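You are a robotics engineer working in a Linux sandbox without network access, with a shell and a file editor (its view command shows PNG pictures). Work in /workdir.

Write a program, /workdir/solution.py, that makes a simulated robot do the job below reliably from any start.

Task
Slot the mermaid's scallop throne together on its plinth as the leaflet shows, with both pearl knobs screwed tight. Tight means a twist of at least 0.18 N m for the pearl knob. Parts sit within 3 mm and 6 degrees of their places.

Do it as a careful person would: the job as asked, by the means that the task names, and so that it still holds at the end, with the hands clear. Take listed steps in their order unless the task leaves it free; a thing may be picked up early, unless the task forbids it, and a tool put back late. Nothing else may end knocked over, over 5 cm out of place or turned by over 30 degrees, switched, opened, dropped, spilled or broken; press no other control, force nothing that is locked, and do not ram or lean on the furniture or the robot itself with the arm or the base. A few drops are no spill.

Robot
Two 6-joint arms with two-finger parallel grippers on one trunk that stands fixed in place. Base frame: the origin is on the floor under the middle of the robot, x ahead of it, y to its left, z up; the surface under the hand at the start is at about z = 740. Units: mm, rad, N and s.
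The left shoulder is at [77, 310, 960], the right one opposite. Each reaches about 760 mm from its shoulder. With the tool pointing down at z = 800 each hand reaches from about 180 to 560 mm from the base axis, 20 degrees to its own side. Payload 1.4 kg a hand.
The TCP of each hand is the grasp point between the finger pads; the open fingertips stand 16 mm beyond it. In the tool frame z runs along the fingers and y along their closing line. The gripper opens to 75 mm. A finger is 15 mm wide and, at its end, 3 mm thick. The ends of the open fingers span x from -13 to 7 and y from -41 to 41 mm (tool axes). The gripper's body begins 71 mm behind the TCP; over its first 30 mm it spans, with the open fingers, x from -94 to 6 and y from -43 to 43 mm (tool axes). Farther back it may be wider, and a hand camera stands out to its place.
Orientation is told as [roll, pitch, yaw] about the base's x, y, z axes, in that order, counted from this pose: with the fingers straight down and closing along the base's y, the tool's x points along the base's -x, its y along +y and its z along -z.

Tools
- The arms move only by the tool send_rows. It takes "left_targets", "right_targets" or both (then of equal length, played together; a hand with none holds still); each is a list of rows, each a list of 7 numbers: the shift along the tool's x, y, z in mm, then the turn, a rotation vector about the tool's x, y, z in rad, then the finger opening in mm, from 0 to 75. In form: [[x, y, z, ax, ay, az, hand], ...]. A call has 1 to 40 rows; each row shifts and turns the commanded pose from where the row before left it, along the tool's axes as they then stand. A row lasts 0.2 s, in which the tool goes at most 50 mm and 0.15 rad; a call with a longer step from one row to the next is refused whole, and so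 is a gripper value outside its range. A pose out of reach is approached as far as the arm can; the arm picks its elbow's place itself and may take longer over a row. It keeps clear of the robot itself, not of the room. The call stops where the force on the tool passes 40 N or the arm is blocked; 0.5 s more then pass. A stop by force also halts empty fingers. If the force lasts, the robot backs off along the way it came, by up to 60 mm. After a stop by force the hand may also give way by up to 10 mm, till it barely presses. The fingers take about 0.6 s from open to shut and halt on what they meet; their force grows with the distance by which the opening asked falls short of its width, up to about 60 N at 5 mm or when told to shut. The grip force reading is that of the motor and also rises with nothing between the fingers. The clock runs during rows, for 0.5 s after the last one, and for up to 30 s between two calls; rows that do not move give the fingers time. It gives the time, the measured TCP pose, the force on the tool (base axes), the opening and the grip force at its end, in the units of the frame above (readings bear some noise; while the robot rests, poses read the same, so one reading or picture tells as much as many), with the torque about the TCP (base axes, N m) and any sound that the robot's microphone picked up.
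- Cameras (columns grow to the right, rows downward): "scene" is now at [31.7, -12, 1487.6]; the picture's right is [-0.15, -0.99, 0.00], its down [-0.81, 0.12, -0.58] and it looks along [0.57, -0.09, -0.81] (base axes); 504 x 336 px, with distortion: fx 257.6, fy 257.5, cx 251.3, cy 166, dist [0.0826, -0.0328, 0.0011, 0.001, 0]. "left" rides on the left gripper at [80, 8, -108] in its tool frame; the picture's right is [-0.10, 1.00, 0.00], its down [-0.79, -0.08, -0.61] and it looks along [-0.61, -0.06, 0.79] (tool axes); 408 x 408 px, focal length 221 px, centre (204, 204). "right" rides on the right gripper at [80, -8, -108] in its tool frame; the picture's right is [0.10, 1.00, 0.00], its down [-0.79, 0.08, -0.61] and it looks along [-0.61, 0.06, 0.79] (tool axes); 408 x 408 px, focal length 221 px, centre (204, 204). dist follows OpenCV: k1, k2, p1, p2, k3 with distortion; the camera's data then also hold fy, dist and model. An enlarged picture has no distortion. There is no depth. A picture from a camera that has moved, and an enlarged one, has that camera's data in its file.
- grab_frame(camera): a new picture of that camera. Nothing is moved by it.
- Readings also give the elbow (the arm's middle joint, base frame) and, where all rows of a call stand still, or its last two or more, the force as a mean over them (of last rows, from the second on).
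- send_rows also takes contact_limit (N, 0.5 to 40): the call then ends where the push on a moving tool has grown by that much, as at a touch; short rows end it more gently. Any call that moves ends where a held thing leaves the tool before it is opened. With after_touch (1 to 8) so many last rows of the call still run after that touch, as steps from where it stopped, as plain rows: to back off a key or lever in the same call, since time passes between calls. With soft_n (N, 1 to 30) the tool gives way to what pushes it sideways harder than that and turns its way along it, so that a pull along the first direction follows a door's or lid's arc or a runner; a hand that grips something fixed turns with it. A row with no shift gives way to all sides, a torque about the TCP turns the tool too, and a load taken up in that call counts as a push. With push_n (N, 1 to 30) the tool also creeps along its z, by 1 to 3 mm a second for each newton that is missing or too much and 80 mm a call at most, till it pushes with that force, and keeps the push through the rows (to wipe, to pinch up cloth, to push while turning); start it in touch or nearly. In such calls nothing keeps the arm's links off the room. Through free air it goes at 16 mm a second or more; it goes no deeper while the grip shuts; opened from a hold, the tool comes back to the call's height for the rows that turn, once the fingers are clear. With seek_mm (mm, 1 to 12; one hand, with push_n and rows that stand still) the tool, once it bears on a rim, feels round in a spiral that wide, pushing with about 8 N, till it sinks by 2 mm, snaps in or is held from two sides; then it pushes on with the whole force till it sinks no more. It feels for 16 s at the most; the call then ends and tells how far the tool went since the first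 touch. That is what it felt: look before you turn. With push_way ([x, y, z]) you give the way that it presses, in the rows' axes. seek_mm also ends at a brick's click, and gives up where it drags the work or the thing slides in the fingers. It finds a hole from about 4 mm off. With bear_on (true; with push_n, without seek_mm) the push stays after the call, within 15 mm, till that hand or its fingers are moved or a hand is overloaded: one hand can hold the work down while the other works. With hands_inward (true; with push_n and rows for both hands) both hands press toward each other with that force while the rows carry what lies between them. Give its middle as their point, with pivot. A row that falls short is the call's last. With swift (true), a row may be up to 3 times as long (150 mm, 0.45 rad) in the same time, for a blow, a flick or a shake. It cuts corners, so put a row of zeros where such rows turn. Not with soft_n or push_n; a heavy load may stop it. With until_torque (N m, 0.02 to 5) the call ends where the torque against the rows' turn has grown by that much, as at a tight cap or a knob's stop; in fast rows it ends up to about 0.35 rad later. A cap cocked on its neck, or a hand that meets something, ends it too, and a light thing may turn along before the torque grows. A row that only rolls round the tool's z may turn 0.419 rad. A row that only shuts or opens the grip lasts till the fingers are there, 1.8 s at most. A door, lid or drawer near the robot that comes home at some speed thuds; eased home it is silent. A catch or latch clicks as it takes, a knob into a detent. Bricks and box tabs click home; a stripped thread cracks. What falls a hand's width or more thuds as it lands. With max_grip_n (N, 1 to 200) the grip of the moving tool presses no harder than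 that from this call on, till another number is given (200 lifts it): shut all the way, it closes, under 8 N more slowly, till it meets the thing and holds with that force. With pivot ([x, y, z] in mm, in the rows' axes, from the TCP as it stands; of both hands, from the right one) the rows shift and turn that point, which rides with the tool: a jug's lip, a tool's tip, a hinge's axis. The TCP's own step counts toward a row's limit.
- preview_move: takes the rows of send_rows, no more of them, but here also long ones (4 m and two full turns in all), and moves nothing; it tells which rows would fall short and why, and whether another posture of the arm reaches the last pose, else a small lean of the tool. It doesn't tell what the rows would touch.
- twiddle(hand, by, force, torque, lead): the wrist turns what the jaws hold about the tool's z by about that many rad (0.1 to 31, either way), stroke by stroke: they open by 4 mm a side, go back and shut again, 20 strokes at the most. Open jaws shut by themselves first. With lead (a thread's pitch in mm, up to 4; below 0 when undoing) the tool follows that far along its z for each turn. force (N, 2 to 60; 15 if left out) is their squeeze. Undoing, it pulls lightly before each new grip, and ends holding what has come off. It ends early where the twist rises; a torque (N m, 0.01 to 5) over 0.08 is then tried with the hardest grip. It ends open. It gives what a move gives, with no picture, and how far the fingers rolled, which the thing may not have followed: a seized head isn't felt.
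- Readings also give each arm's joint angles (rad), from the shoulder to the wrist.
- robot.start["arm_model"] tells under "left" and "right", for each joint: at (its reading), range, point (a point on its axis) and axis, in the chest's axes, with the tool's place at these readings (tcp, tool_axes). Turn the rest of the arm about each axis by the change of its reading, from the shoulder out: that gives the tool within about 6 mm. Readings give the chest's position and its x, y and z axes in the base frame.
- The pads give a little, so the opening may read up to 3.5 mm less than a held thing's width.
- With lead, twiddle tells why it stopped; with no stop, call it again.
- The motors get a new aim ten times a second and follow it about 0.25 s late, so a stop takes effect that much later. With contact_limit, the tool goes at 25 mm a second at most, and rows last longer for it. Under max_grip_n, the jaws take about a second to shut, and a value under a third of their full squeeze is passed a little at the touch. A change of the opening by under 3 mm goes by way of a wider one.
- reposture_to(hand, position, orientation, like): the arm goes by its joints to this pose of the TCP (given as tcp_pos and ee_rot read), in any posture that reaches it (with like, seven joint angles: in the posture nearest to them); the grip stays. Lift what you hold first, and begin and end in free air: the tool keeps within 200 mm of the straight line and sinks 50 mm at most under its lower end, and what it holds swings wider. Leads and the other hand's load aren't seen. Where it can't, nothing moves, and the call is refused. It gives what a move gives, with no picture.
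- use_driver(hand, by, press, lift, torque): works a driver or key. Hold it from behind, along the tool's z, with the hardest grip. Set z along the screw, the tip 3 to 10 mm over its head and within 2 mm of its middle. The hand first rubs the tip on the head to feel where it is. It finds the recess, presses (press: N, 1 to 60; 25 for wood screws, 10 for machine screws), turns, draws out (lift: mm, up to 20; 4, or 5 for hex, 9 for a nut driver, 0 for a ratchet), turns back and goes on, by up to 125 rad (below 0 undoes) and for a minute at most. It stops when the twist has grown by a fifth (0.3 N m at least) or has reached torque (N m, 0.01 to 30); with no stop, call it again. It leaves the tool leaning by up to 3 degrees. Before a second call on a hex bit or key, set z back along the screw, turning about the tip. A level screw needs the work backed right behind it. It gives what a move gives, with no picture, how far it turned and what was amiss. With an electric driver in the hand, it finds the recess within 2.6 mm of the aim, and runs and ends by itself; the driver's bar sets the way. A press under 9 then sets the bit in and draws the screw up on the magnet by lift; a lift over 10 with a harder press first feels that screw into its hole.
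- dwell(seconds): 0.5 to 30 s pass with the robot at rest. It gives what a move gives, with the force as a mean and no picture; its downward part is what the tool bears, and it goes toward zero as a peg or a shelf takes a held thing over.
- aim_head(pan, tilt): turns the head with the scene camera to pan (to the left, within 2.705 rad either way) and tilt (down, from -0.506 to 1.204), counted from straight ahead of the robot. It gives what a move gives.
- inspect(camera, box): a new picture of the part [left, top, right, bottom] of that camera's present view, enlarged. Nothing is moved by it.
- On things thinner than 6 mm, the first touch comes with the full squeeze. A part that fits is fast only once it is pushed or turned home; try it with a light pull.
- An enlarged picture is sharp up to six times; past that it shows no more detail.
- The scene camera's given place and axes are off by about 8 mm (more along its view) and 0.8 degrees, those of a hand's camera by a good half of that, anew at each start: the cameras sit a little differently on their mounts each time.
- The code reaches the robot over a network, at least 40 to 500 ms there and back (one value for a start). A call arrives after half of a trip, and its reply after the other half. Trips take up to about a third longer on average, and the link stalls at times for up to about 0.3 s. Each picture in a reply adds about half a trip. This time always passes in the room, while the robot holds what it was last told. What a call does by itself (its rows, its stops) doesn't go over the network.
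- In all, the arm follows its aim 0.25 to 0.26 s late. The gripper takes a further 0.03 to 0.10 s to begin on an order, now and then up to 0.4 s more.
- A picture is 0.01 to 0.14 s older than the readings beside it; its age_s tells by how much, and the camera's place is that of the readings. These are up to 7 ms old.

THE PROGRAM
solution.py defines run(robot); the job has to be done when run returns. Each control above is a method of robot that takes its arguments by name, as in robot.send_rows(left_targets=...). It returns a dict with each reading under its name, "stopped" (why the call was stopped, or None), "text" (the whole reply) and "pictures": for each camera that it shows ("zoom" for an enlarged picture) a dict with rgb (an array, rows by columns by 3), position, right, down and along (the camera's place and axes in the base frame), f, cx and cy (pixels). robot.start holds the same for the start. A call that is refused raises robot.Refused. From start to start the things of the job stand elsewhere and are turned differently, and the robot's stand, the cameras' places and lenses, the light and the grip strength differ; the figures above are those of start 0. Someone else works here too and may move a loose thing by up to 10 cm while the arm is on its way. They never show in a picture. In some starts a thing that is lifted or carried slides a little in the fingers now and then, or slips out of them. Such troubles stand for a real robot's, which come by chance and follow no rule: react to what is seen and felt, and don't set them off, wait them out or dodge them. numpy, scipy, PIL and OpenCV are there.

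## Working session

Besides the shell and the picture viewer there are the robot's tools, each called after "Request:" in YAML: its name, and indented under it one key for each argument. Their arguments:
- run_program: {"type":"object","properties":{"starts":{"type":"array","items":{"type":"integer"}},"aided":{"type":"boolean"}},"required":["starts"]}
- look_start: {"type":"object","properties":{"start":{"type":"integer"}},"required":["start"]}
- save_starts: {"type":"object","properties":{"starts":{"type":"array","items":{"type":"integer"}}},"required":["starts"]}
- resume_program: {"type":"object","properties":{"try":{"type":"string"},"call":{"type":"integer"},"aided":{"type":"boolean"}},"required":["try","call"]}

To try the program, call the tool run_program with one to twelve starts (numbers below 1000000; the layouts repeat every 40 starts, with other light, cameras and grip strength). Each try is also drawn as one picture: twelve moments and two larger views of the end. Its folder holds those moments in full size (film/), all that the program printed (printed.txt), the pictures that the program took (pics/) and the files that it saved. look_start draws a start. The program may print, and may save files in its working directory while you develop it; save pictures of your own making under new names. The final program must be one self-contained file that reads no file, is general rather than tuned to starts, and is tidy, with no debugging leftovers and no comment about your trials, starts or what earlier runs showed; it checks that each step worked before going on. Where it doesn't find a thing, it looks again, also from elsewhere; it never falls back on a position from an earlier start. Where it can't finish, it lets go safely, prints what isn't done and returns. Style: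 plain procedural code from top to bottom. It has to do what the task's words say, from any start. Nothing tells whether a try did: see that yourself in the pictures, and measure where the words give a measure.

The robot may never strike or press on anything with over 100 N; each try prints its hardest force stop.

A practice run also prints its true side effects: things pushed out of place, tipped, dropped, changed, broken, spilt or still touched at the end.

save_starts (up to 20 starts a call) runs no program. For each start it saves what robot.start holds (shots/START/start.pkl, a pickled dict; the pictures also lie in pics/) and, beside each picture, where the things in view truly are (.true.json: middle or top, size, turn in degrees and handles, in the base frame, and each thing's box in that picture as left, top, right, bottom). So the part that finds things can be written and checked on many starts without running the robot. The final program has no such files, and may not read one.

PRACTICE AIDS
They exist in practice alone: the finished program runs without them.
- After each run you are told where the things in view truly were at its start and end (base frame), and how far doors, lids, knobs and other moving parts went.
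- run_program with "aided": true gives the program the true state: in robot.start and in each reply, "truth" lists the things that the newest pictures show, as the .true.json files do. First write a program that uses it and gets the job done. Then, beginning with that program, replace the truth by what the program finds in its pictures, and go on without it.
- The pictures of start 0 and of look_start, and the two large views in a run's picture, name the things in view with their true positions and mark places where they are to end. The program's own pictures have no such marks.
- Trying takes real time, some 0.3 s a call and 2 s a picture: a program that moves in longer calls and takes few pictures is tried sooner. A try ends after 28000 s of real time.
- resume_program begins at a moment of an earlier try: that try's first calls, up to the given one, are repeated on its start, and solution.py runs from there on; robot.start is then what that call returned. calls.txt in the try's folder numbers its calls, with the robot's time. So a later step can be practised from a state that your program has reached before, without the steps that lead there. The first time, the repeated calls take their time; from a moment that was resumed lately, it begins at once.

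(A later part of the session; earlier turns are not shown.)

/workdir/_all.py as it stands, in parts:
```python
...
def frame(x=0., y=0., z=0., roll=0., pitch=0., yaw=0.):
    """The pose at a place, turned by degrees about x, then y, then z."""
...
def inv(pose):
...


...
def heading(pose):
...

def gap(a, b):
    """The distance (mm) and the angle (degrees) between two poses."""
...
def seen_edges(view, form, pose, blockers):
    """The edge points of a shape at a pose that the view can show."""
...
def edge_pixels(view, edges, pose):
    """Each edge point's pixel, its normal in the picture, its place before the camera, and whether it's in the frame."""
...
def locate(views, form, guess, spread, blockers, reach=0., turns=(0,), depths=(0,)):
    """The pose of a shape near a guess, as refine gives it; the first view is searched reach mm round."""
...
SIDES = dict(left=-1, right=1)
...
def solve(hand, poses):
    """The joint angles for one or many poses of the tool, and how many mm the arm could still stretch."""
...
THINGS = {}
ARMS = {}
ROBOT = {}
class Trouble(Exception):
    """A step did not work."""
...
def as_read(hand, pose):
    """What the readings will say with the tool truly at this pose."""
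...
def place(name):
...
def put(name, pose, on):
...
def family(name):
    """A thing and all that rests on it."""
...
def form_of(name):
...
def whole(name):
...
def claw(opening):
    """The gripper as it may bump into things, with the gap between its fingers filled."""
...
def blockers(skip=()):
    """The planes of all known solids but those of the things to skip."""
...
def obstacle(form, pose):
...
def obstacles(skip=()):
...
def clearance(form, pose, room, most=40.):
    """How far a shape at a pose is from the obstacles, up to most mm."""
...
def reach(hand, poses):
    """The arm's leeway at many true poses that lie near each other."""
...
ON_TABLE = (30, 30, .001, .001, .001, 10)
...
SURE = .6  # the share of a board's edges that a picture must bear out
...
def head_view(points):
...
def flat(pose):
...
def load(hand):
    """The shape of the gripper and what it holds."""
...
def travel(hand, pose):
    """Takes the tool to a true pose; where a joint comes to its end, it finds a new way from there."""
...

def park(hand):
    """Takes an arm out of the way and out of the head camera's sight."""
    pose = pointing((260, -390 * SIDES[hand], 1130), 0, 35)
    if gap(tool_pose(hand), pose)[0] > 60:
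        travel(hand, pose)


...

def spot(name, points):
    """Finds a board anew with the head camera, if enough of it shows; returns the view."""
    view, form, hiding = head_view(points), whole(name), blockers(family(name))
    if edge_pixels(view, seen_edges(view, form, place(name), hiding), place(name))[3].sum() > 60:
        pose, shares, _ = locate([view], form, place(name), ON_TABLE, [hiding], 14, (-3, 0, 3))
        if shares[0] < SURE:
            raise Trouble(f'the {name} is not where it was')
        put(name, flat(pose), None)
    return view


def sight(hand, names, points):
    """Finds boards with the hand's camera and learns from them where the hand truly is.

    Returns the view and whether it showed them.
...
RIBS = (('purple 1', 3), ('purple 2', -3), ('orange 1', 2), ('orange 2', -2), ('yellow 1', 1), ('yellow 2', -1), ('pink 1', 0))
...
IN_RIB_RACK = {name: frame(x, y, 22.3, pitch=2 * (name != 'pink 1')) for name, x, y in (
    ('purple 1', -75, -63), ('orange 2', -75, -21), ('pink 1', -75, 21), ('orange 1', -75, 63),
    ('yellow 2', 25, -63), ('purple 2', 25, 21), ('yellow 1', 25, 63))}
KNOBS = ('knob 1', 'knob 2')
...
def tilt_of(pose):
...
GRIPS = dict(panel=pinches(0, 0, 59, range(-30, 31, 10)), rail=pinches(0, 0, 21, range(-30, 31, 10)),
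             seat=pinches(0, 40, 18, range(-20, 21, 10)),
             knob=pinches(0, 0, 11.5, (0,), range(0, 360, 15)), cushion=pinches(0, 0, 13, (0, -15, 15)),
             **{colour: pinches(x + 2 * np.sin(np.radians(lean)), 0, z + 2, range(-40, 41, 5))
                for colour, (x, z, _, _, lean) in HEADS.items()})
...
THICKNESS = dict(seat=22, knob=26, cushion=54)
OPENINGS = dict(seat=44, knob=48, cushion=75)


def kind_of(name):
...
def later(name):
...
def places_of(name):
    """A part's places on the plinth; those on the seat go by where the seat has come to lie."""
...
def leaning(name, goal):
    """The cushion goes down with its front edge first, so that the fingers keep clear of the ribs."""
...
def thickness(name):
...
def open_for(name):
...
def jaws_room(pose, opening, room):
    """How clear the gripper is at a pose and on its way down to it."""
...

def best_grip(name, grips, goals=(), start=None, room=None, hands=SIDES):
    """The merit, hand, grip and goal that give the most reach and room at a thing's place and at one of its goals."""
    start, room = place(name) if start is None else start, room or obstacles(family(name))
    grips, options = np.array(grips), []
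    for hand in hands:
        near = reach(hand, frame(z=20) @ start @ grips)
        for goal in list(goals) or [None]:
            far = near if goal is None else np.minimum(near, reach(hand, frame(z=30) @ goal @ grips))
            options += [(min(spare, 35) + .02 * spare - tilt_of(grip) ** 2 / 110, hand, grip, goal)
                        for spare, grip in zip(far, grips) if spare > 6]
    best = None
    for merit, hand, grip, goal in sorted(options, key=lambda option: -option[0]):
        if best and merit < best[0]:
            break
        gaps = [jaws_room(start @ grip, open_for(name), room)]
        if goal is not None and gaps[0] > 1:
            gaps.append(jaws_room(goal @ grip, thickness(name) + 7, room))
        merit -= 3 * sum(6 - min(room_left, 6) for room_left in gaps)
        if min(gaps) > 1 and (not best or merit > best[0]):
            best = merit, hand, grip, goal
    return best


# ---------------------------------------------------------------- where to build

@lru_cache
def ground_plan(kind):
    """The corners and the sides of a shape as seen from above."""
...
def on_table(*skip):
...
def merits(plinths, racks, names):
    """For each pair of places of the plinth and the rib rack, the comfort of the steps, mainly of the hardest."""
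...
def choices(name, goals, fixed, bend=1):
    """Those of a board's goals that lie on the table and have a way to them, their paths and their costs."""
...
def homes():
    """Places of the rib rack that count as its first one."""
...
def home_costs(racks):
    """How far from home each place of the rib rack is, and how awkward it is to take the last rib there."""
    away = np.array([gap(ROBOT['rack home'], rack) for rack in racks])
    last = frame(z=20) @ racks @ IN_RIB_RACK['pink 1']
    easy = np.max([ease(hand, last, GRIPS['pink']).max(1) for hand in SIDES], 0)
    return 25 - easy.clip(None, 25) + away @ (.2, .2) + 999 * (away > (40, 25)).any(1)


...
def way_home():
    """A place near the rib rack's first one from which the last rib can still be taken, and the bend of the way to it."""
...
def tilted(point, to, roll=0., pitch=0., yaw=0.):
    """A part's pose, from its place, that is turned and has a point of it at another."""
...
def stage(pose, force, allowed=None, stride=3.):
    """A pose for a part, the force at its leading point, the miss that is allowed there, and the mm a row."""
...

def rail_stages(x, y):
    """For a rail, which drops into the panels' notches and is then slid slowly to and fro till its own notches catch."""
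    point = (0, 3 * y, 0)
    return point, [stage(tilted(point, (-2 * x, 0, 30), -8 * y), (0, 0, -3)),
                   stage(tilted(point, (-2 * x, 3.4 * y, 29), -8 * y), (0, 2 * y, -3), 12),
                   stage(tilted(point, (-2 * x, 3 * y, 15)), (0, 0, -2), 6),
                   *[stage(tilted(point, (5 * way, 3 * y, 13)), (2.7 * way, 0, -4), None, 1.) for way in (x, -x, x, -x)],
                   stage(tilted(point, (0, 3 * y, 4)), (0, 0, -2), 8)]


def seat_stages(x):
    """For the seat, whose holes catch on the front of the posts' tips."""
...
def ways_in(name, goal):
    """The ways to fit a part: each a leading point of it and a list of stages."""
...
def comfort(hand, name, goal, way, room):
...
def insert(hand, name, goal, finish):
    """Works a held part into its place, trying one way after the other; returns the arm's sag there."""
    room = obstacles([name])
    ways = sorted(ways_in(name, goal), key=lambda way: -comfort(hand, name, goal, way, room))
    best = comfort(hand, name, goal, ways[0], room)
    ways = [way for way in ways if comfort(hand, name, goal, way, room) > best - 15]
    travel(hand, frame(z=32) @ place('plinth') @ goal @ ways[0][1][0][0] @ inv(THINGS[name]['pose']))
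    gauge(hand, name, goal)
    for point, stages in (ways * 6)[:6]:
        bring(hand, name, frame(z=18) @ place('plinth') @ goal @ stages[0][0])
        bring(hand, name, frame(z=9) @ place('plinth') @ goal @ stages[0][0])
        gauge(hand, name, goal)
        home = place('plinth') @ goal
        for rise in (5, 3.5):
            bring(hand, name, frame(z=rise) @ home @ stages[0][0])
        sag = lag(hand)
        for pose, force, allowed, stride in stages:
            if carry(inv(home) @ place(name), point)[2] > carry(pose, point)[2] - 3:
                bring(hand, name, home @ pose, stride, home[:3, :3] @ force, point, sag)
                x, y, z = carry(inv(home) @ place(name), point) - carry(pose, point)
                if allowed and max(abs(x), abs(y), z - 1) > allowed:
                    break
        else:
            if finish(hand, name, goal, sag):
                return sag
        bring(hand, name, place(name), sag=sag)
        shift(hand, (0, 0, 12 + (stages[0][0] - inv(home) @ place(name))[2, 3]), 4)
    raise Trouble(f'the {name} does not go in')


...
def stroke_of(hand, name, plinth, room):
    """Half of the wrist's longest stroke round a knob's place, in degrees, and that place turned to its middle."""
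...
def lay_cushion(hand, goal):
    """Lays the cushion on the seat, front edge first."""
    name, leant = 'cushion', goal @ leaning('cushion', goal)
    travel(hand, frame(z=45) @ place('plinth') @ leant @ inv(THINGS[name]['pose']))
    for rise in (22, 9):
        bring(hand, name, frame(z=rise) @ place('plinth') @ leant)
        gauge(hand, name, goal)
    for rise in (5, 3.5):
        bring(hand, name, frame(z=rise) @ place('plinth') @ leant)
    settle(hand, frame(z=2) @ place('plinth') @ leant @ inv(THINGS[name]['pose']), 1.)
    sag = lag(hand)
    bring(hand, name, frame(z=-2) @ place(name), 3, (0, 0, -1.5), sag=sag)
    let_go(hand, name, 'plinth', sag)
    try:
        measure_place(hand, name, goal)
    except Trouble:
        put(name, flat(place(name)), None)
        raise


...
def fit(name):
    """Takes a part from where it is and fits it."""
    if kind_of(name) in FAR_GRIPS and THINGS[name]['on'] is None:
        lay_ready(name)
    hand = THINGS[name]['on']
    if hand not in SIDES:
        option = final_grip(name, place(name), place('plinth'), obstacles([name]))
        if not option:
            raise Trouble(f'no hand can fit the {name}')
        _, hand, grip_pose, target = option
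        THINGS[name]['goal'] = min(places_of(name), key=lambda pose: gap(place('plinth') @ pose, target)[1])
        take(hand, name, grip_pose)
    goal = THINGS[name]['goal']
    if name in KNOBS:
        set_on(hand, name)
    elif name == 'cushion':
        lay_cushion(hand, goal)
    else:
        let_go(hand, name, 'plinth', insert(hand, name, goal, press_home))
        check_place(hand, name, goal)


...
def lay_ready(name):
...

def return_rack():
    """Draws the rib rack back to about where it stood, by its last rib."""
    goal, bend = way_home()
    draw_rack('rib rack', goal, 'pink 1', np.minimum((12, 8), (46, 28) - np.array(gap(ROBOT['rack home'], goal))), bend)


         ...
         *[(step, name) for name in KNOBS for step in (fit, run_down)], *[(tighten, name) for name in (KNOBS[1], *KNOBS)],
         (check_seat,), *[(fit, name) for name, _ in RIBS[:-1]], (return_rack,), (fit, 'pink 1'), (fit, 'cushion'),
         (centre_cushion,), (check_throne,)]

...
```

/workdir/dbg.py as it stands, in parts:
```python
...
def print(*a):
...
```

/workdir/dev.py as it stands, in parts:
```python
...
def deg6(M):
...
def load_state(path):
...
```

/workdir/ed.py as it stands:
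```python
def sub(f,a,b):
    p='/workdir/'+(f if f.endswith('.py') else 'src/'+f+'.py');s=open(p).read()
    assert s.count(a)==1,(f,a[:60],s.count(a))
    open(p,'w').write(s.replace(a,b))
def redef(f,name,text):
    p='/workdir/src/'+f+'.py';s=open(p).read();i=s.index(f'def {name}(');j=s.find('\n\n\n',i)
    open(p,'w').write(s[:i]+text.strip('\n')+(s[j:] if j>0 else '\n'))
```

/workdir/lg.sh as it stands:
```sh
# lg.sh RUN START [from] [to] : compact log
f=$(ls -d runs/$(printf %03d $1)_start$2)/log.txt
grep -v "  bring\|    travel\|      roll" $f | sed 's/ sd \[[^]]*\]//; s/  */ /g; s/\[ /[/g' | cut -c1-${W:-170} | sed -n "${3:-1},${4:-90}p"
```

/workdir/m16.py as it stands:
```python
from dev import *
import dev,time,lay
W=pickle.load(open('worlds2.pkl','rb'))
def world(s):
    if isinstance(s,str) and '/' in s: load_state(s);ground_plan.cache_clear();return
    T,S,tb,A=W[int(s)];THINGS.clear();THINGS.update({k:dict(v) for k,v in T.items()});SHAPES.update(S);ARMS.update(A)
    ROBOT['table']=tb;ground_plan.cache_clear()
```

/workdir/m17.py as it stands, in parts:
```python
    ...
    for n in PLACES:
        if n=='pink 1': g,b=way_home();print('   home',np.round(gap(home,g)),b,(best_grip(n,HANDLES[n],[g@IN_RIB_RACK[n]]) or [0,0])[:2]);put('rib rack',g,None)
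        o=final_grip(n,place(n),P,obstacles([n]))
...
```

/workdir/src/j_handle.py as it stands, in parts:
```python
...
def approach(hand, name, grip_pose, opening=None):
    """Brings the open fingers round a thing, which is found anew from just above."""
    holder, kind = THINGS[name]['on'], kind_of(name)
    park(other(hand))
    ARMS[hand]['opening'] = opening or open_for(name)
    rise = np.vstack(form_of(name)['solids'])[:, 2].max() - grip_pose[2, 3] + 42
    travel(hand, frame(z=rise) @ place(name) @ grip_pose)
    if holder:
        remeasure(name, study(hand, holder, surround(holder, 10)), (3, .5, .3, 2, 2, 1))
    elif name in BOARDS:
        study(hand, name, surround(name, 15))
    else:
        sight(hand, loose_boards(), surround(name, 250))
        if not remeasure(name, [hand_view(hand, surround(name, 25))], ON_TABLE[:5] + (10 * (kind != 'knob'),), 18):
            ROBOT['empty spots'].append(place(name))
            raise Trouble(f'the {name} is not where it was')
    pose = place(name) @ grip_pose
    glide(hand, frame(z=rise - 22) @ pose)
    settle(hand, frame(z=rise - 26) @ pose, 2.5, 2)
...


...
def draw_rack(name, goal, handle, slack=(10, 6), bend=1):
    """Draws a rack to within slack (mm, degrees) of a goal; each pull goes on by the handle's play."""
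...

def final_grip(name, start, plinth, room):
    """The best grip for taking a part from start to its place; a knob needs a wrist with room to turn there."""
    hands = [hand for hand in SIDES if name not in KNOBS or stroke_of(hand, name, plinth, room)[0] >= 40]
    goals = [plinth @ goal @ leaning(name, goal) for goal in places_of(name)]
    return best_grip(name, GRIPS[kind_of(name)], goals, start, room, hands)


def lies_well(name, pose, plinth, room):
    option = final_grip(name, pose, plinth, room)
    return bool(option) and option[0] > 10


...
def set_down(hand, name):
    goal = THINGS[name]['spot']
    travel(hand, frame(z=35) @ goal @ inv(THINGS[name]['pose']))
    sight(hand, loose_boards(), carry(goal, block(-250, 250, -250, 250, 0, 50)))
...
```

```bash
cd /workdir && for s in 42 43 50 46; do echo == $s; sh lg.sh 33 $s 1 2000 | grep "PLAN\|PLACED\|DRAG\|dragged\|come_to\|>>" | sed 's/PLACED //' | cut -c1-120; done
```

```text
== 42
PLAN [446. -48.] -29.999999999999996 [-120. 45.] -98.76091375177586
DRAG [117s #44] rib rack from [597.9 159.1] -99 to [472.3 209.7] -99
 dragged [151s #60] [479.9 205.1] -103 o4
DRAG [151s #60] plinth from [540.3 -158.6] -95 to [438.7 -77.1] -53
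 dragged [185s #78] [419.7 -96.2] -72 o5
DRAG [185s #78] plinth from [419.7 -96.2] -72 to [451.9 -44.6] -35
 dragged [217s #93] [444.5 -38.9] -32 o6
[315s #143] panel 1 [-0.2 0.7 0. ] [0.3 -0.1 -0.1] 
[393s #187] panel 2 [-0.2 -0.4 0.1] [-0.1 0.2 0.1] 
[533s #250] rail 1 [-0.6 -0.4 -0.5] [0.1 0. -0.4] 
[712s #320] rail 2 [-0.8 0.4 -0.6] [0.5 0.3 0.1] 
[755s #350] seat [0.7 0.7 -0.2] [-0.6 -0. -0.4] 
 come_to right 110
 come_to right 110
 come_to right 110
 come_to left 110
 come_to right 110
[1322s #682] seat [0.3 0.7 -0.1] [0. -0. -0.2] 
[1380s #715] purple 1 [1.2 0.2 -0.3] [-0.2 2.1 -0.2] 
[1435s #746] purple 2 [0.4 0.2 0.9] [0.6 2.8 0.7] 
[1504s #787] orange 1 [0.6 -0.1 0.4] [0. 2.1 0.4] 
[1622s #859] orange 2 [-0. 0.3 0.3] [0.4 2.6 0.1] 
[1677s #891] yellow 1 [-1.1 -0.9 0.3] [-0.1 3.9 1.5] 
== 43
PLAN [290. -12.] -59.99999999999999 [-60. 0.] -105.63642814004548
DRAG [175s #61] rib rack from [451.2 210.1] -106 to [385.6 210.1] -106
 dragged [214s #77] [393.2 207.2] -106 o7
DRAG [214s #77] plinth from [397.6 -85.9] -99 to [290. -12.] -60
 dragged [252s #93] [282.4 -19.3] -68 o8
DRAG [252s #93] plinth from [282.4 -19.3] -68 to [290. -12.] -60
 dragged [286s #108] [293.5 -12.5] -62 o9
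[350s #138] panel 1 [0.4 0.2 0. ] [-0. 0.4 -0. ] 
[415s #168] panel 2 [-0.5 -0.1 0.3] [-0.2 0.3 -0.5] 
[480s #198] rail 1 [-0.2 -0.3 0.2] [0.6 0.6 -0.5] 
[560s #231] rail 2 [0.2 0.1 0.1] [0.2 0.1 0.1] 
[616s #260] seat [0.2 0.4 -0.2] [0.7 -0.3 0. ] 
 come_to left 115
 come_to right 115
 come_to right 115
 come_to left 115
 come_to left 115
 come_to right 115
[1211s #532] seat [0.4 1.2 -0.7] [0.2 -0.2 -0. ] 
[1273s #562] purple 1 [0.8 0.2 0.4] [0.6 2. -0.3] 
[1336s #592] purple 2 [0.4 -0.3 1. ] [0.9 2.5 0.9] 
[1416s #634] orange 1 [0.8 0.5 0.3] [0.3 2.3 0.3] 
[1481s #663] orange 2 [0.1 -0. 0.7] [-0. 2.6 -0. ] 
[1538s #693] yellow 1 [0.6 0.4 0.7] [0.1 2.9 0.8] 
[1608s #723] yellow 2 [0. 0.6 1.2] [-0.1 2.6 0.3] 
DRAG [1608s #723] rib rack from [393. 207.2] -106 to [456.8 212.1] -105
 dragged [1643s #739] [444.5 213.3] -113 o79
[1726s #780] pink 1 [0.8 1.2 1.8] [0.6 -0.5 -1.2] 
[1811s #821] cushion [0.7 0.2 0.1] [0. 0.1 3.9] 
== 50
PLAN [326. -36.] -59.99999999999999 [0. 0.] -99.82597898693605
DRAG [136s #43] plinth from [401.3 -116.2] -89 to [326. -36.] -60
 dragged [168s #58] [322.2 -44.8] -68 o3
[252s #100] panel 1 [0.3 -0.5 0.3] [-0.1 -0.7 0.2] 
[316s #130] panel 2 [-0.6 -0.1 0.2] [-0.1 0.3 -0.4] 
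[566s #219] rail 1 [0. 0.1 0.7] [0.2 -0.6 -0.2] 
[653s #262] rail 2 [0. -0.1 0.1] [-0.3 -0.3 0.3] 
[708s #293] seat [-0.5 0.8 -0.1] [0.3 -0.2 0.1] 
 come_to left 115
 come_to right 115
 come_to right 115
 come_to left 115
 come_to left 115
 come_to right 115
[1291s #574] seat [0. 1.3 -1. ] [0.3 -0.3 0. ] 
[1354s #606] purple 1 [0.7 -0. 0.5] [-0.3 2.2 -0.5] 
[1419s #636] purple 2 [0.3 -0.6 0.9] [2.1 2.7 -0.8] 
[1474s #666] orange 1 [0.7 -0. 0.4] [-0. 2.4 0.3] 
[1544s #696] orange 2 [-0.2 0.1 -0.1] [0.3 2.6 -0.1] 
[1599s #726] yellow 1 [0.7 -0.2 0.5] [-0.2 2.8 0.4] 
[1668s #756] yellow 2 [-0.3 0.4 0.2] [1. 2.6 0.5] 
[1735s #786] pink 1 [0.1 0.3 0.1] [-0.6 -0.5 0.5] 
[1824s #828] cushion [5.6 -0.8 0.2] [-0. 0.4 2.3] 
[1845s #844] cushion [1.2 -0.1 1. ] [0. -0.4 1.7] 
== 46
PLAN [314. -108.] -80.0 [-105. -30.] -122.85312084765224
DRAG [145s #56] rib rack from [453.4 178.9] -99 to [342.8 143.3] -128
 dragged [178s #72] [346. 156.] -120 o5
DRAG [178s #72] plinth from [409. -129.] -113 to [314. -108.] -80
 dragged [208s #88] [317.4 -109.2] -80 o6
[259s #118] panel 1 [0.3 0.3 -0.3] [0.2 -0.2 0.2] 
[312s #148] panel 2 [-0.4 -0.1 -0. ] [0.2 0.2 0. ] 
[370s #179] rail 1 [-0.2 -0.2 -0.2] [-0.4 0.5 -0.3] 
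[444s #214] rail 2 [-0.2 -0.5 0.3] [-0.2 0.4 0.2] 
[490s #243] seat [0.9 0.9 0.2] [-0.4 0.1 -0.1] 
 come_to right 110
 come_to right 115
 come_to right 115
 come_to left 110
 come_to right 115
[961s #514] seat [0.7 1.2 -0.2] [0.2 -0. 0.1] 
```

```bash
cd /workdir && cat > t4.py <<'E'
from dev import *
load_state('runs/033_start42/state_trouble901.pkl')
hand,name='left','yellow 2';goal=THINGS[name]['goal'];ROBOT['reply']['left_gripper_width']=5
room=obstacles([name])
print('grip',deg6(inv(THINGS[name]['pose'])), tilt_of(inv(THINGS[name]['pose'])))
for way in ways_in(name,goal):
    c=comfort(hand,name,goal,way,room)
    tools=[place('plinth') @ goal @ pose @ inv(THINGS[name]['pose']) for pose, *_ in way[1]]
    top=frame(z=32)@tools[0]
    print(way[0],round(c,1),reach(hand,tools),reach(hand,[top]),[round(clearance(claw(6),t,room,6.),1) for t in tools],solve(hand,as_read(hand,top)), clearance(load(hand),top,obstacles(family(hand))))
print(reach(hand,[frame(z=30)@place('plinth')@goal@inv(THINGS[name]['pose'])]))
print(solve(hand,ARMS[hand]['aim']))
E
python3 t4.py | head -20
```

```text
grip [  25.33   -0.     94.3  -179.32    0.     15.6 ] 9.944502232690859
(-6, -3, -16.0) 6.0 [ 0.28  1.2  -2.7  30.12] [-21.15] [6.0, 6.0, 6.0, 6.0] (array([0.63, 1.01, 0.24, 1.72, 1.46, 0.01]), np.float64(-12.101165475586868)) 12.744128998737779
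(-6, 3, -16.0) 4.0 [-17.13 -17.01 -15.94  28.22] [-23.19] [6.0, 6.0, 6.0, 6.0] (array([0.78, 1.02, 0.24, 1.74, 1.75, 0.12]), np.float64(-19.43809209157928)) 12.744128998737835
[17.37]
(array([0.39, 0.33, 1.75, 1.04, 1.77, 1.7 ]), np.float64(139.37310222309475))
```

```bash
cd /workdir && cat > t5.py <<'E'
from dev import *
load_state('runs/033_start42/state_20.pkl')
name='yellow 2';goal=places_of(name)[0];grips=np.array(GRIPS['yellow'])
for hand in SIDES:
    near=reach(hand,frame(z=20)@place(name)@grips)
    far=reach(hand,frame(z=30)@place('plinth')@goal@grips)
    ways=[np.min([reach(hand,frame(z=z)@place('plinth')@goal@st[0]@grips) for st,z in ((way[1][0],25),(way[1][2],0),(way[1][3],10))],0) for way in ways_in(name,goal)]
    for k in range(len(grips)):
        if near[k]>0 and far[k]>0: print(hand,k,round(tilt_of(grips[k])),near[k].round(),far[k].round(),[w[k].round() for w in ways],round(jaws_room(place(name)@grips[k],20,obstacles([name])),1),round(jaws_room(place('plinth')@goal@grips[k],13,obstacles([name])),1))
E
python3 t5.py | sed 's/np.float64//g' | head -40
```

```text
left 3 35 8.0 115.0 [(94.0), (88.0)] -6.4 8.0
left 5 30 16.0 97.0 [(75.0), (67.0)] -8.9 8.0
left 7 25 23.0 80.0 [(54.0), (46.0)] -9.7 8.0
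left 9 20 29.0 60.0 [(33.0), (26.0)] -6.2 8.0
left 11 15 35.0 40.0 [(14.0), (4.0)] -0.2 8.0
left 13 10 41.0 20.0 [(-20.0), (-21.0)] 8.0 8.0
right 1 40 76.0 0.0 [(-43.0), (7.0)] -4.5 8.0
```

```bash
cd /workdir && awk '/STEP 4 /,/STEP 5 /' runs/033_start50/log.txt | grep -v "spot\|sight\|travel\|in_hand" | sed 's/  */ /g; s/\[ /[/g' | cut -c1-140 | head -90
```

```text
STEP 4 fit rail 1
TAKE [316s #130] rail 1 right tilt 0 reach [73.8]
 remeasure rail 1 True share [89 81] [-0. -0.1 0. -0.2 -0.5 -0.1] o15
 at grip [330s #137] [0.1 -0.3 0.7 0.1 0.3 -0.1]
 bring 139 F [0. 0. 0.] want [0. 0. 0.] miss [0.8 -0.1 0.2] ang [-0.3 -0.3 -0. ] lag [-3.1 -0. -1. ]
 wiggled [1.1 -1.7 33.3 -0.4 -0.3 0.5]
 taken [338s #140] width 5.3 lag [-1.5 -0.3 1.8] z 41.4
 gauged [344s #143] [0.9 4.6 64.8] [8.4 -0.4 0. ]
 bring 144 F [0. 0. 0.] want [2. 3. 48.4] miss [-0.7 1. 0.7] ang [8.4 -0.1 -0.1] lag [-1.4 -2.3 -3.2]
 bring 145 F [0. 0. 0.] want [2. 3. 39.4] miss [0.6 -0.8 -0.3] ang [8.1 -0.2 -0. ] lag [-0.8 -1.5 -2.8]
 gauged [349s #147] [1.8 2.1 38.9] [8. -0.1 0.1]
 bring 148 F [0. 0. 0.] want [2. 3. 35.4] miss [-0. -0.2 0.1] ang [7.9 -0.2 0.1] lag [-0.7 -1.6 -2.9]
 bring 149 F [0. 0. 0.] want [2. 3. 33.9] miss [-0.2 0.2 1. ] ang [7.9 -0.1 -0.1] lag [-0.8 -1.9 -3.8]
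 bring 150 F [0. 0. -3.] want [2. 0. 30.] miss [-0.6 -3.6 -8. ] ang [7.1 0.6 -0.1] lag [-3.6 -2.7 -3.9]
 bring 151 F [0. 0. -2.] want [2. -3. 15.] miss [1.3 -0.7 0.1] ang [0.3 -0.1 0. ] lag [-3. -0.4 -9. ]
 bring 152 F [-2.7 0. -4. ] want [-5. -3. 13.] miss [-4.7 -0. 1.3] ang [0.1 1.5 0.2] lag [-7. 11.4 -14.8]
 bring 154 F [2.7 -0. -4. ] want [5. -3. 13.] miss [0.6 0.2 -0.2] ang [-0. 1.2 0. ] lag [-4.4 -17.5 -13.4]
 bring 156 F [-2.7 0. -4. ] want [-5. -3. 13.] miss [-6.8 -0.5 -0.1] ang [-0.5 2.6 0.3] lag [-6.3 10. -13.3]
 bring 158 F [2.7 -0. -4. ] want [5. -3. 13.] miss [1.9 -0. -0.1] ang [-0.1 0.9 -0.1] lag [-4.6 -16.4 -13.4]
 bring 159 F [0. 0. -2.] want [0. -3. 4.] miss [2.1 0.1 8.5] ang [0.1 1.4 0.2] lag [-4.6 0.7 -17.4]
 wiggled [-0.4 0.2 11.1 0.1 1.7 -0.2]
 bring 161 F [0. 0. 0.] want [-0.4 0.2 11.1] miss [2.3 0.9 1.7] ang [0.6 2.1 0.1] lag [-2.5 0.2 -5.6]
 bring 163 F [0. 0. 0.] want [-2. 3. 48.4] miss [-0.6 0.8 2.3] ang [7.9 0.3 0.2] lag [-1.9 2. 2.4]
 bring 164 F [0. 0. 0.] want [-2. 3. 39.4] miss [-0.7 0.7 3.8] ang [8.4 0.4 0.2] lag [-2.2 1.5 -1.4]
 gauged [409s #166] [-1.2 3.7 43.6] [8.9 1.3 -0.2]
 bring 167 F [0. 0. 0.] want [-2. 3. 35.4] miss [1.5 -1.3 -2.5] ang [7.8 -0.3 -0.3] lag [-1.6 3.1 1.1]
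 bring 168 F [0. 0. 0.] want [-2. 3. 33.9] miss [-1.1 -0.2 0.4] ang [8.1 -0.1 0.1] lag [-0.9 2.1 0.7]
 bring 169 F [0. 0. -3.] want [-2. 0. 30.] miss [-1.2 -3.1 -4.8] ang [7.2 0.4 -0.2] lag [-3.4 1.3 -2.8]
 bring 170 F [0. 0. -2.] want [-2. -3. 15.] miss [-0.3 -0.4 0.9] ang [0.6 -0. -0.1] lag [-2.4 2.5 -5.4]
 bring 171 F [2.7 -0. -4. ] want [5. -3. 13.] miss [2.9 -0.1 1.9] ang [-0.3 -0.7 -0.3] lag [-4.3 -11.4 -10.9]
 bring 173 F [-2.7 0. -4. ] want [-5. -3. 13.] miss [-6.2 -0.4 1.1] ang [-0.7 1.3 0.1] lag [-6.4 15.2 -10.3]
 bring 175 F [2.7 -0. -4. ] want [5. -3. 13.] miss [1.9 0.3 1.3] ang [-0.1 -0.2 -0.3] lag [-4.3 -12.3 -10.4]
 bring 177 F [-2.7 0. -4. ] want [-5. -3. 13.] miss [-6.1 -0.3 1. ] ang [-0.7 1.5 -0.1] lag [-6.6 15.3 -10.2]
 bring 178 F [0. 0. -2.] want [0. -3. 4.] miss [-5. 0.9 9.7] ang [-0. 0.8 -0.2] lag [-2.4 -1.9 -14.3]
 bring 179 F [0. 0. 0.] want [-5. 0.9 13.7] miss [-1.6 0.4 3.8] ang [-0.3 0.5 -0. ] lag [-0.7 0.4 -3.1]
 bring 181 F [0. 0. 0.] want [2. 3. 48.4] miss [0.4 2.7 2.9] ang [7.9 0. 0. ] lag [-3.2 -0.1 2. ]
 bring 182 F [0. 0. 0.] want [2. 3. 39.4] miss [-1.6 -0.7 2.5] ang [8.2 0.3 0.1] lag [-1.9 -1.2 -0.5]
 gauged [465s #184] [0.4 2.1 40.1] [7.7 0.4 0.4]
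 bring 185 F [0. 0. 0.] want [2. 3. 35.4] miss [0.1 1.5 1.9] ang [8.5 0.1 0.1] lag [-3. -1.5 -2.5]
 bring 186 F [0. 0. 0.] want [2. 3. 33.9] miss [0.2 -0.5 0. ] ang [8.2 -0.1 -0.2] lag [-2.5 -1.1 -2.5]
 bring 187 F [0. 0. -3.] want [2. 0. 30.] miss [-0.3 -3.9 -7.6] ang [6.9 -0.1 -0.2] lag [-4.9 -1.4 -3.1]
 bring 188 F [0. 0. -2.] want [2. -3. 15.] miss [0.4 -0.8 -1.6] ang [0.4 -0.3 -0.2] lag [-4.1 -0.3 -6.2]
 bring 189 F [-2.7 0. -4. ] want [-5. -3. 13.] miss [-2.1 -1.2 -0.1] ang [-0.4 0.3 0.2] lag [-8.6 15.2 -12.3]
 bring 191 F [2.7 -0. -4. ] want [5. -3. 13.] miss [7.6 -0.1 0.8] ang [-0.1 -0.8 -0.4] lag [-8. -10.6 -12.9]
 bring 193 F [-2.7 0. -4. ] want [-5. -3. 13.] miss [-1.2 -0.4 0.4] ang [-0.3 0.5 0.2] lag [-9.7 15.9 -12.8]
 bring 195 F [2.7 -0. -4. ] want [5. -3. 13.] miss [7.2 -0.6 -0.1] ang [0.1 -1.5 0.1] lag [-7.1 -11.2 -12. ]
 bring 196 F [0. 0. -2.] want [-0. -3. 4.] miss [6.4 0.1 8.5] ang [0.1 -1.1 0.1] lag [-7.2 4.7 -16.1]
 wiggled [7.1 0.4 10.3 0.6 -1.9 0. ]
 bring 198 F [0. 0. 0.] want [7.1 0.4 10.3] miss [2.1 0.3 2.1] ang [1. -2.4 0.2] lag [-3.3 0.6 -4.6]
 bring 200 F [0. 0. 0.] want [-2. 3. 48.4] miss [-0.4 -1. 0.8] ang [7.5 0.1 0.2] lag [-1.9 2.3 3.4]
 bring 201 F [0. 0. 0.] want [-2. 3. 39.4] miss [-1.3 2.1 5.9] ang [8.6 0.3 -0.2] lag [-3.1 0.6 -2.5]
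 gauged [526s #203] [-4.1 5. 46.8] [8.9 -0.3 -0.4]
 bring 204 F [0. 0. 0.] want [-2. 3. 35.4] miss [-0.1 0.9 -0.1] ang [8.5 -0. -0.1] lag [-3.7 0.2 -2.5]
 bring 205 F [0. 0. 0.] want [-2. 3. 33.9] miss [0.8 0. -0.1] ang [8.2 -0.2 0. ] lag [-3.9 0.9 -2.4]
 bring 206 F [0. 0. -3.] want [-2. 0. 30.] miss [-0.8 -4. -7. ] ang [6.8 0.6 0.1] lag [-6.2 0.5 -3.5]
 bring 207 F [0. 0. -2.] want [-2. -3. 15.] miss [-1.2 -0.8 0.6] ang [-0.1 0.4 -0.1] lag [-5.2 0.5 -8.1]
 bring 208 F [2.7 -0. -4. ] want [5. -3. 13.] miss [3.4 -0.6 0.8] ang [-0.7 -0.7 -0.4] lag [-7.3 -12.3 -12.7]
 bring 210 F [-2.7 0. -4. ] want [-5. -3. 13.] miss [-1.8 -2. -10.8] ang [-1.9 0.7 -0.2] lag [-10.1 17.7 -0.9]
 bring 211 F [0. 0. -2.] want [0. -3. 4.] miss [-1.3 -1.8 -3.8] ang [-1.5 -0.1 -0.3] lag [-4.8 0.4 -3.3]
 wiggled [-2.3 -1.3 -0.9 -1.5 0.1 -0.6]
 gauged [558s #214] [-0.5 -0.4 -0.1] [-1.3 0.3 -0.7]
 bring 215 F [0. 0. 0.] want [-0.5 -0.4 -0.1] miss [0.6 0.9 3.1] ang [-1.3 0.1 -0.8] lag [-4.9 1.1 -5.5]
 remeasure rail 1 True share [75 90] [0. 0.1 0.7 0.2 -0.6 -0.2] o22
PLACED [566s #219] rail 1 [0. 0.1 0.7] [0.2 -0.6 -0.2] 
== state 05 [566s #219] real 865
STEP 5 fit rail 2
```

```bash
cd /workdir && cat > t6.py <<'E'
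from ed import *
redef('h_sight','spot','''
def spot(name, points):
    """Finds a board anew with the head camera, if the arms let enough of it show; returns the view."""
    view, form, hiding = head_view(points), whole(name), blockers(family(name))
    showing, at_best = (edge_pixels(view, seen_edges(view, form, place(name), blocking), place(name))[3].sum()
                        for blocking in (hiding, []))
    if showing > 60:
        pose, shares, _ = locate([view], form, place(name), ON_TABLE, [hiding], 14, (-3, 0, 3))
        if shares[0] > SURE:
            put(name, flat(pose), None)
        elif shares[0] < SURE * showing / at_best - .05:
            raise Trouble(f'the {name} is not where it was')
    return view
''')
redef('k_fit','rail_stages','''
def rail_stages(x, y):
    """For a rail, which drops into the panels' notches and is slid along, tail down, till its own notches catch."""
    point = (0, 3 * y, 0)
    return point, [stage(tilted(point, (-4 * x, 0, 30), -8 * y), (0, 0, -3)),
                   stage(tilted(point, (-4 * x, 3.4 * y, 29), -8 * y), (0, 2 * y, -3), 12),
                   stage(tilted(point, (-4 * x, 3 * y, 18), 0, -6 * x), (-x, 0, -2), 9),
                   stage(tilted(point, (5 * x, 3 * y, 16), 0, -6 * x), (2 * x, 0, -4), None, 1.),
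                   *[stage(tilted(point, (5 * way, 3 * y, 11), 0, -2.5 * x), (2.5 * way, 0, -4), None, 1.5) for way in (x, -x, x)],
                   stage(tilted(point, (0, 3 * y, 4)), (0, 0, -2), 8)]
''')
redef('i_plan','best_grip','''
def passages(name, goal):
    """For each way of fitting a part, the poses from its place that take the most of an arm's reach."""
    if name == 'cushion':
        return [[frame(z=30) @ leaning(name, goal)]]
    return [[frame(z=20) @ stages[0][0], frame(z=15)] for _, stages in ways_in(name, goal)]


def reach_by(hand, poses, ways, grips):
    """The arm's leeway for each grip on a thing at each of the poses, by the best of the ways."""
    return np.max([np.min([reach(hand, np.array(poses)[:, None] @ step @ np.array(grips)) for step in way], 0) for way in ways], 0)


def best_grip(name, grips, goals, start=None, room=None, hands=SIDES, ways=None):
    """The merit, hand, grip and goal that give the most reach and room at a thing's place and at one of its goals."""
    start, room = place(name) if start is None else start, room or obstacles(family(name))
    options = []
    for hand in hands:
        near = reach_by(hand, [start], [[frame(z=20)]], grips)[0]
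        for goal, ways_there in zip(goals, ways or [[[frame(z=30)]]] * len(goals)):
            far = np.minimum(near, reach_by(hand, [goal], ways_there, grips)[0])
            options += [(min(spare, 35) + .02 * spare - tilt_of(grip) ** 2 / 110, hand, grip, goal)
                        for spare, grip in zip(far, grips) if spare > 6]
    best = None
    for merit, hand, grip, goal in sorted(options, key=lambda option: -option[0]):
        if best and merit < best[0]:
            break
        gaps = [jaws_room(start @ grip, open_for(name), room)]
        if gaps[0] > 1:
            gaps.append(jaws_room(goal @ grip, thickness(name) + 7, room))
        merit -= 3 * sum(6 - min(room_left, 6) for room_left in gaps)
        if min(gaps) > 1 and (not best or merit > best[0]):
            best = merit, hand, grip, goal
    return best
''')
E
grep -n "best_grip\|leaning(\|ease(" src/*.py
```

```text
src/i_plan.py:61:def leaning(name, goal):
src/i_plan.py:83:def best_grip(name, grips, goals=(), start=None, room=None, hands=SIDES):
src/i_plan.py:174:def ease(hand, poses, grips):
src/i_plan.py:192:            there = np.max([ease(hand, frame(z=30) @ plinths @ goal @ leaning(name, goal), grips)
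src/i_plan.py:195:                here = ease(hand, frame(z=20) @ racks @ IN_RIB_RACK[name], grips)
src/i_plan.py:197:                here = ease(hand, [frame(z=20) @ place(name)], grips) + (999 if kind_of(name) in FAR_GRIPS else 10)
src/i_plan.py:228:    easy = np.max([ease(hand, last, GRIPS['pink']).max(1) for hand in SIDES], 0)
src/i_plan.py:267:    easy = ease('right', frame(z=20) @ goals @ IN_PLATE_RACK['panel 2'], pinches(0, 0, 59, (-10, 0, 10))).max(1)
src/j_handle.py:111:    option = best_grip(handle, grips, [end @ inv(place(name)) @ place(handle)], room=obstacles([handle]))
src/j_handle.py:183:    goals = [plinth @ goal @ leaning(name, goal) for goal in places_of(name)]
src/j_handle.py:184:    return best_grip(name, GRIPS[kind_of(name)], goals, start, room, hands)
src/j_handle.py:212:        move = goals and grips and best_grip(name, grips, goals, room=now)
src/n_job.py:7:    name, leant = 'cushion', goal @ leaning('cushion', goal)
src/n_job.py:29:    options = [(ease(hand, [frame(z=30) @ place(name)], [pose])[0, 0] - gap(tool_pose(hand), place(name) @ pose)[0] / 20, hand, pose)
```

```bash
cd /workdir && cat >> t6.py <<'E'
sub('i_plan',"""        return [[frame(z=30) @ leaning(name, goal)]]""","""        return FROM_ABOVE""")
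sub('i_plan',"""OPENINGS = dict(seat=44, knob=48, cushion=75)""","""OPENINGS = dict(seat=44, knob=48, cushion=75)
FROM_ABOVE = [[frame(z=30)]]""")
sub('i_plan',"reach_by(hand, [start], [[frame(z=20)]], grips)[0]","reach_by(hand, [start], FROM_ABOVE, grips)[0]")
sub('i_plan',"ways or [[[frame(z=30)]]] * len(goals)","ways or [FROM_ABOVE] * len(goals)")
redef('i_plan','ease','''
def ease(hand, poses, grips, ways=FROM_ABOVE):
    """How comfortable each grip is on a thing at each of the poses."""
    return (np.minimum(reach_by(hand, poses, ways, grips), 40) - tilt_of(grips) ** 2 / 110).astype(np.float32)
''')
sub('i_plan',"""ease(hand, frame(z=30) @ plinths @ goal @ leaning(name, goal), grips)""","""ease(hand, plinths @ goal @ leaning(name, goal), grips, passages(name, goal))""")
sub('i_plan',"ease(hand, frame(z=20) @ racks @ IN_RIB_RACK[name], grips)","ease(hand, racks @ IN_RIB_RACK[name], grips)")
sub('i_plan',"ease(hand, [frame(z=20) @ place(name)], grips) + (999","ease(hand, [place(name)], grips) + (999")
sub('i_plan',"last = frame(z=20) @ racks @ IN_RIB_RACK['pink 1']","last = racks @ IN_RIB_RACK['pink 1']")
sub('i_plan',"ease('right', frame(z=20) @ goals @","ease('right', goals @")
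sub('n_job',"ease(hand, [frame(z=30) @ place(name)], [pose])","ease(hand, [place(name)], [pose])")
s=open('src/j_handle.py').read();i=s.index('def final_grip');j=s.index('def lies_well')
open('src/j_handle.py','w').write(s[:i]+s[j:])
redef('i_plan','way_home','''
def rib_merit(name, rack):
    """The merit of a rib's best grip when it's its turn, with the rack at a pose."""
    plinth, waiting = place('plinth'), family('rib rack')
    parts = [(form_of(rib), plinth @ places_of(rib)[0] if name in later(rib) else rack @ THINGS[rib]['pose'])
             for rib in waiting[1:] if rib != name]
    room = obstacles(waiting) + [obstacle(*part) for part in parts + [(form_of('rib rack'), rack)]]
    return (final_grip(name, rack @ THINGS[name]['pose'], plinth, room) or [-99])[0]


def rack_move(names, goals, more_costs=lambda racks: 0):
    """The best of these places of the rib rack for fitting the named ribs, and the bend of the way to it."""
    options = {}
    for bend in (1, -1):
        racks, _, costs = choices('rib rack', goals, on_table('rib rack', 'cushion'), bend)
        costs += more_costs(racks) - merits(place('plinth')[None], racks, names)[0].clip(None, 0) / 2
        for cost, rack in zip(costs, racks):
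            if cost < options.get(rack.tobytes(), [np.inf])[0]:
                options[rack.tobytes()] = cost, rack, bend
    best = np.inf, None, None
    for cost, rack, bend in sorted(options.values(), key=lambda option: option[0])[:120]:
        for name in names:
            if cost < best[0]:
                cost += max(0, 15 - rib_merit(name, rack))
        if cost < best[0]:
            best = cost, rack, bend
    return best[1:]
''')
sub('i_plan','''

# ---------------------------------------------------------------- where to build
''','''

def final_grip(name, start, plinth, room):
    """The best grip for taking a part from start to its place; a knob needs a wrist with room to turn there."""
    hands = [hand for hand in SIDES if name not in KNOBS or stroke_of(hand, name, plinth, room)[0] >= 40]
    goals = [plinth @ goal @ leaning(name, goal) for goal in places_of(name)]
    return best_grip(name, GRIPS[kind_of(name)], goals, start, room, hands, [passages(name, goal) for goal in places_of(name)])


# ---------------------------------------------------------------- where to build
''')
redef('n_job','return_rack','''
def ready_rack(name):
    """Draws the rib rack to a better place, if this rib can't well be fitted from where it stands."""
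    if rib_merit(name, place('rib rack')) < 0:
        goals = [frame(x, y) @ place('rib rack') @ frame(yaw=turn) for x in range(-100, 61, 20) for y in range(-80, 101, 20)
                 for turn in (-24, -12, 0, 12, 24)]
        goal, bend = rack_move([rib for rib, _ in RIBS[:-1] if THINGS[rib]['on'] == 'rib rack'], goals)
        draw_rack('rib rack', goal, 'yellow 2', bend=bend)


def return_rack():
    """Draws the rib rack back to about where it stood, by its last rib."""
    goal, bend = rack_move(['pink 1'], homes(), home_costs)
    draw_rack('rib rack', goal, 'pink 1', np.minimum((12, 8), (46, 28) - np.array(gap(ROBOT['rack home'], goal))), bend)
''')
sub('n_job',"""        lay_ready(name)
    hand =""","""        lay_ready(name)
    if THINGS[name]['on'] == 'rib rack':
        return_rack() if name == 'pink 1' else ready_rack(name)
    hand =""")
sub('g_motion','''def park(hand):''','''def travel_over(hand, pose, rise):
    """Takes the tool to rise mm over a true pose, or a little lower where the arm doesn't reach so high."""
    poses = [frame(z=rise - less) @ pose for less in (0, 5, 10, 15)]
    travel(hand, poses[np.append(reach(hand, poses[:-1]) > 5, True).argmax()])


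def park(hand):''')
sub('j_handle',"travel(hand, frame(z=rise) @ place(name) @ grip_pose)","travel_over(hand, place(name) @ grip_pose, rise)")
sub('j_handle',"travel(hand, frame(z=35) @ goal @ inv(THINGS[name]['pose']))","travel_over(hand, goal @ inv(THINGS[name]['pose']), 35)")
sub('k_fit',"travel(hand, frame(z=32) @ place('plinth') @ goal @ ways[0][1][0][0] @ inv(THINGS[name]['pose']))","travel_over(hand, place('plinth') @ goal @ ways[0][1][0][0] @ inv(THINGS[name]['pose']), 32)")
sub('n_job',"travel(hand, frame(z=45) @ place('plinth') @ leant @ inv(THINGS[name]['pose']))","travel_over(hand, place('plinth') @ leant @ inv(THINGS[name]['pose']), 45)")
E
cp -r src src_033 && python3 t6.py && cat dry.sh && cat m17.py
```

```text
(python3 m17.py 0 1 2 3 4 5 6 7 8 9 > p1.txt 2>&1 & python3 m17.py 10 11 12 13 14 15 16 17 18 19 > p2.txt 2>&1; wait); cat p1.txt p2.txt | grep -v "dragged\|drag rib.*(3[0-9]\|take\|home.*(3[0-9]\|^ *[0-9]*$" | cut -c1-200 | head -120
from m16 import *
import dev
def fake_take(hand,name,g): print('   take',hand,name,round(float(tilt_of(g))),end='')
def fake_down(hand,name): goal=THINGS[name]['spot'];print(' ->',goal[:2,3],round(heading(goal)));put(name,goal,None)
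dev.take=fake_take;dev.set_down=fake_down
import sys
for s in sys.argv[1:]:
    world(s);t=time.time();ROBOT['rack home']=home=place('rib rack')
    g=nearer_plate_rack()
    if gap(g,place('plate rack'))[0]>1: print('   plate rack',(g-place('plate rack'))[:2,3],gap(g,place('plate rack')));put('plate rack',g,None)
    P,R=plan_places();print(s,P[:2,3],round(heading(P)),R[:2,3]-home[:2,3],round(heading(R)-heading(home)))
    def st():
      for n in KNOBS+('cushion',):
        try: stow(n,P,R)
        except Trouble as e: print('  !!',e)
    st()
    def fake_drag(n,p,h,g):
        e=p(6)[-1];o=best_grip(h,g,[e@inv(place(n))@place(h)],room=obstacles([h]));print('   drag',n,o and (round(o[0]),o[1],round(float(tilt_of(o[2])))),end='')
        if n=='plinth': e=tow_path(place(n),P,POSTS[int(g[0][0,3]>0)],6)[-1]
        else: e=R
        print(e[:2,3],round(heading(e)));put(n,e,None)
    dev.drag=fake_drag
    draw_rack('rib rack',R,'yellow 2');draw_plinth(P);P=place('plinth');R=place('rib rack')
    print('   dragged');st();out=[]
    for n in PLACES:
        if n=='pink 1': g,b=way_home();print('   home',np.round(gap(home,g)),b,(best_grip(n,HANDLES[n],[g@IN_RIB_RACK[n]]) or [0,0])[:2]);put('rib rack',g,None)
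        o=final_grip(n,place(n),P,obstacles([n]))
        if not o or o[0]<18: out.append((n,)+((round(o[0]),o[1][0],round(float(tilt_of(o[2])))) if o else ('NONE',)))
        put(n,P@PLACES[n][0],'plinth')
    print('  ',' '.join(','.join(map(str,o)) for o in out),round(time.time()-t))
```

```bash
cd /workdir && cat > t7.py <<'E'
from ed import *
sub('n_job',"""    if THINGS[name]['on'] == 'rib rack':
        return_rack() if name == 'pink 1' else ready_rack(name)
""","""    elif THINGS[name]['on'] == 'rib rack':
        (return_rack if name == 'pink 1' else ready_rack)(name)
""")
sub('n_job',"""def return_rack():""","def return_rack(name):")
sub('n_job',"""rack_move(['pink 1'], homes(), home_costs)
    draw_rack('rib rack', goal, 'pink 1', np""","""rack_move([name], homes(), home_costs)
    draw_rack('rib rack', goal, name, np""")
sub('n_job',"""*[(fit, name) for name, _ in RIBS[:-1]], (return_rack,), (fit, 'pink 1'), (fit, 'cushion'),
         (centre_cushion,), (check_throne,)]""","""*[(fit, name) for name in later(KNOBS[-1])], (centre_cushion,), (check_throne,)]""")
sub('m17.py',"""        if n=='pink 1': g,b=way_home();""","""        if n in IN_RIB_RACK and n!='pink 1':
            dev.draw_rack=lambda n_,g,*a,**k:(print('   READY',n,(g-place(n_))[:2,3],round(heading(g)-heading(place(n_)))),put(n_,g,None));ready_rack(n)
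        if n=='pink 1': g,b=rack_move([n],homes(),home_costs);""")
E
python3 t7.py; cat > t5.py <<'E'
from dev import *
import time,dev
dev.draw_rack=lambda n_,g,*a,**k:(print('   READY',(g-place(n_))[:2,3],round(heading(g)-heading(place(n_)))),put(n_,g,None))
for st,name in (('15','purple 1'),('20','yellow 2')):
    load_state(f'runs/033_start42/state_{st}.pkl');t=time.time()
    print([(n,round(rib_merit(n,place('rib rack')))) for n,_ in RIBS if THINGS[n]['on']=='rib rack'],time.time()-t)
    ready_rack(name)
    print([(n,round(rib_merit(n,place('rib rack')))) for n,_ in RIBS if THINGS[n]['on']=='rib rack'],time.time()-t)
g,b=rack_move(['pink 1'],homes(),home_costs);print(gap(g,ROBOT['rack home']),b,rib_merit('pink 1',g),time.time()-t)
E
python3 t5.py 2>&1 | head; sh dry.sh
```

```text
[('purple 1', 10), ('purple 2', 32), ('orange 1', 5), ('orange 2', 34), ('yellow 1', 22), ('yellow 2', -99), ('pink 1', 30)] 0.2508063316345215
[('purple 1', 10), ('purple 2', 32), ('orange 1', 5), ('orange 2', 34), ('yellow 1', 22), ('yellow 2', -99), ('pink 1', 30)] 0.48815321922302246
[('yellow 2', -99), ('pink 1', 30)] 0.10381078720092773
   READY [60.  0.] 0
[('yellow 2', 21), ('pink 1', 16)] 0.7736232280731201
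(np.float64(11.999999999999982), np.float64(24.0)) 1 24.338921029598747 1.4018206596374512
0 [386.  12.] -70 [-75.  45.] 0
   drag plinth (34, 'right', 0)[384.66  10.58] -71
   home [34. 16.] -1 (np.float64(28.12670085248268), 'left')
   purple 1,17,l,30 orange 1,17,l,25 18
1 [374. -12.] -70 [-75.  15.] 0
   drag plinth (36, 'right', 0)[371.62 -14.46] -73
2 [410. -84.] -10 [-135.   30.] 0
   drag plinth (36, 'right', 0)[ 403.06 -145.13] -57
   drag plinth (36, 'right', 0)[430.91 -65.08] -31
   drag plinth (37, 'right', 0)[412.18 -92.87] -17
   home [27. 24.] 1 (np.float64(27.55731400363874), 'left')
   purple 1,15,l,40 orange 1,11,l,40 19
3 [290. -12.] -60 [0. 0.] 0
   drag plinth (36, 'right', 0)[284.87 -19.05] -67
4 [386. -36.] -70 [-90.  15.] 0
   drag plinth (36, 'right', 0)[386. -36.] -70
   orange 1,17,l,35 34
5 [386. -36.] -70 [-105.   15.] 0
   drag plinth (35, 'right', 0)[385.67 -36.36] -70
6 [ 338. -108.] -80 [-105.  -15.] -24
   drag plinth (36, 'right', 0)[ 338.37 -107.71] -80
   orange 1,11,r,30 36
7 [374. -12.] -70 [-75.   0.] 0
   drag plinth (36, 'right', 0)[365.94 -19.54] -78
   drag plinth (37, 'right', 0)[377.88 -12.59] -73
   cushion,18,r,15 32
8 [ 338. -204.] -90 [-75. -15.] -12
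   drag plinth (36, 'right', 0)[ 350.17 -196.2 ] -79
   drag plinth (37, 'right', 0)[ 333.56 -201.89] -86
   pink 1,13,r,40 cushion,11,r,15 42
   plate rack [-36. -12.] (np.float64(37.94733192202059), np.float64(0.0))
9 [386.  12.] -70 [-75.  45.] 12
  !! there is no place for the cushion
   drag plinth (36, 'right', 0)[384.15  10.07] -72
   cushion,16,l,15 29
10 [302.   0.] -60 [0. 0.] 0
   drag plinth (36, 'right', 0)[295.95  -8.15] -68
   drag plinth (37, 'right', 0)[305.58   0.09] -63
11 [350.   0.] -70 [-90.  30.] 0
   drag plinth (36, 'right', 0)[350.   0.] -70
12 [362.  24.] -70 [-45.  30.] 0
   drag plinth (36, 'right', 0)[359.89  21.8 ] -72
   cushion,14,r,15 31
   plate rack [-24.   0.] (np.float64(23.99999999999999), np.float64(0.0))
13 [386.  12.] -70 [-60.  15.] 0
   drag plinth (36, 'right', 0)[382.68   8.63] -74
14 [398. -36.] -70 [-90.  30.] 0
   drag plinth (36, 'right', 0)[396.19 -37.89] -72
   purple 1,18,l,35 orange 1,16,l,35 36
15 [386. -36.] -80 [-90.  30.] 12
   drag plinth (36, 'right', 0)[386. -36.] -80
   home [34.  8.] 1 (np.float64(28.009623504894062), 'left')
   orange 1,16,l,35 yellow 2,17,l,10 25
16 [338. -12.] -60 [0. 0.] 0
   drag plinth (36, 'right', 0)[322.1  -29.81] -78
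   drag plinth (37, 'right', 0)[346.9  -12.09] -67
   knob 2,NONE 47
17 [314.   0.] -60 [0. 0.] 0
   drag plinth (36, 'left', 0)[300.72 -15.57] -75
   drag plinth (37, 'right', 0)[321.52  -0.01] -66
   knob 2,NONE 43
18 [ 326. -144.] -80 [-75.  30.] -24
   drag plinth (37, 'right', 0)[ 327.06 -143.18] -79
19 [398.   0.] -70 [-90.  60.] 0
   drag plinth (34, 'right', 15)[388.98  -8.31] -79
   drag plinth (36, 'right', 0)[402.33  -0.68] -73
   home [34. 24.] -1 (np.float64(27.642488584638965), 'left')
   knob 1,NONE purple 1,15,l,30 28
```

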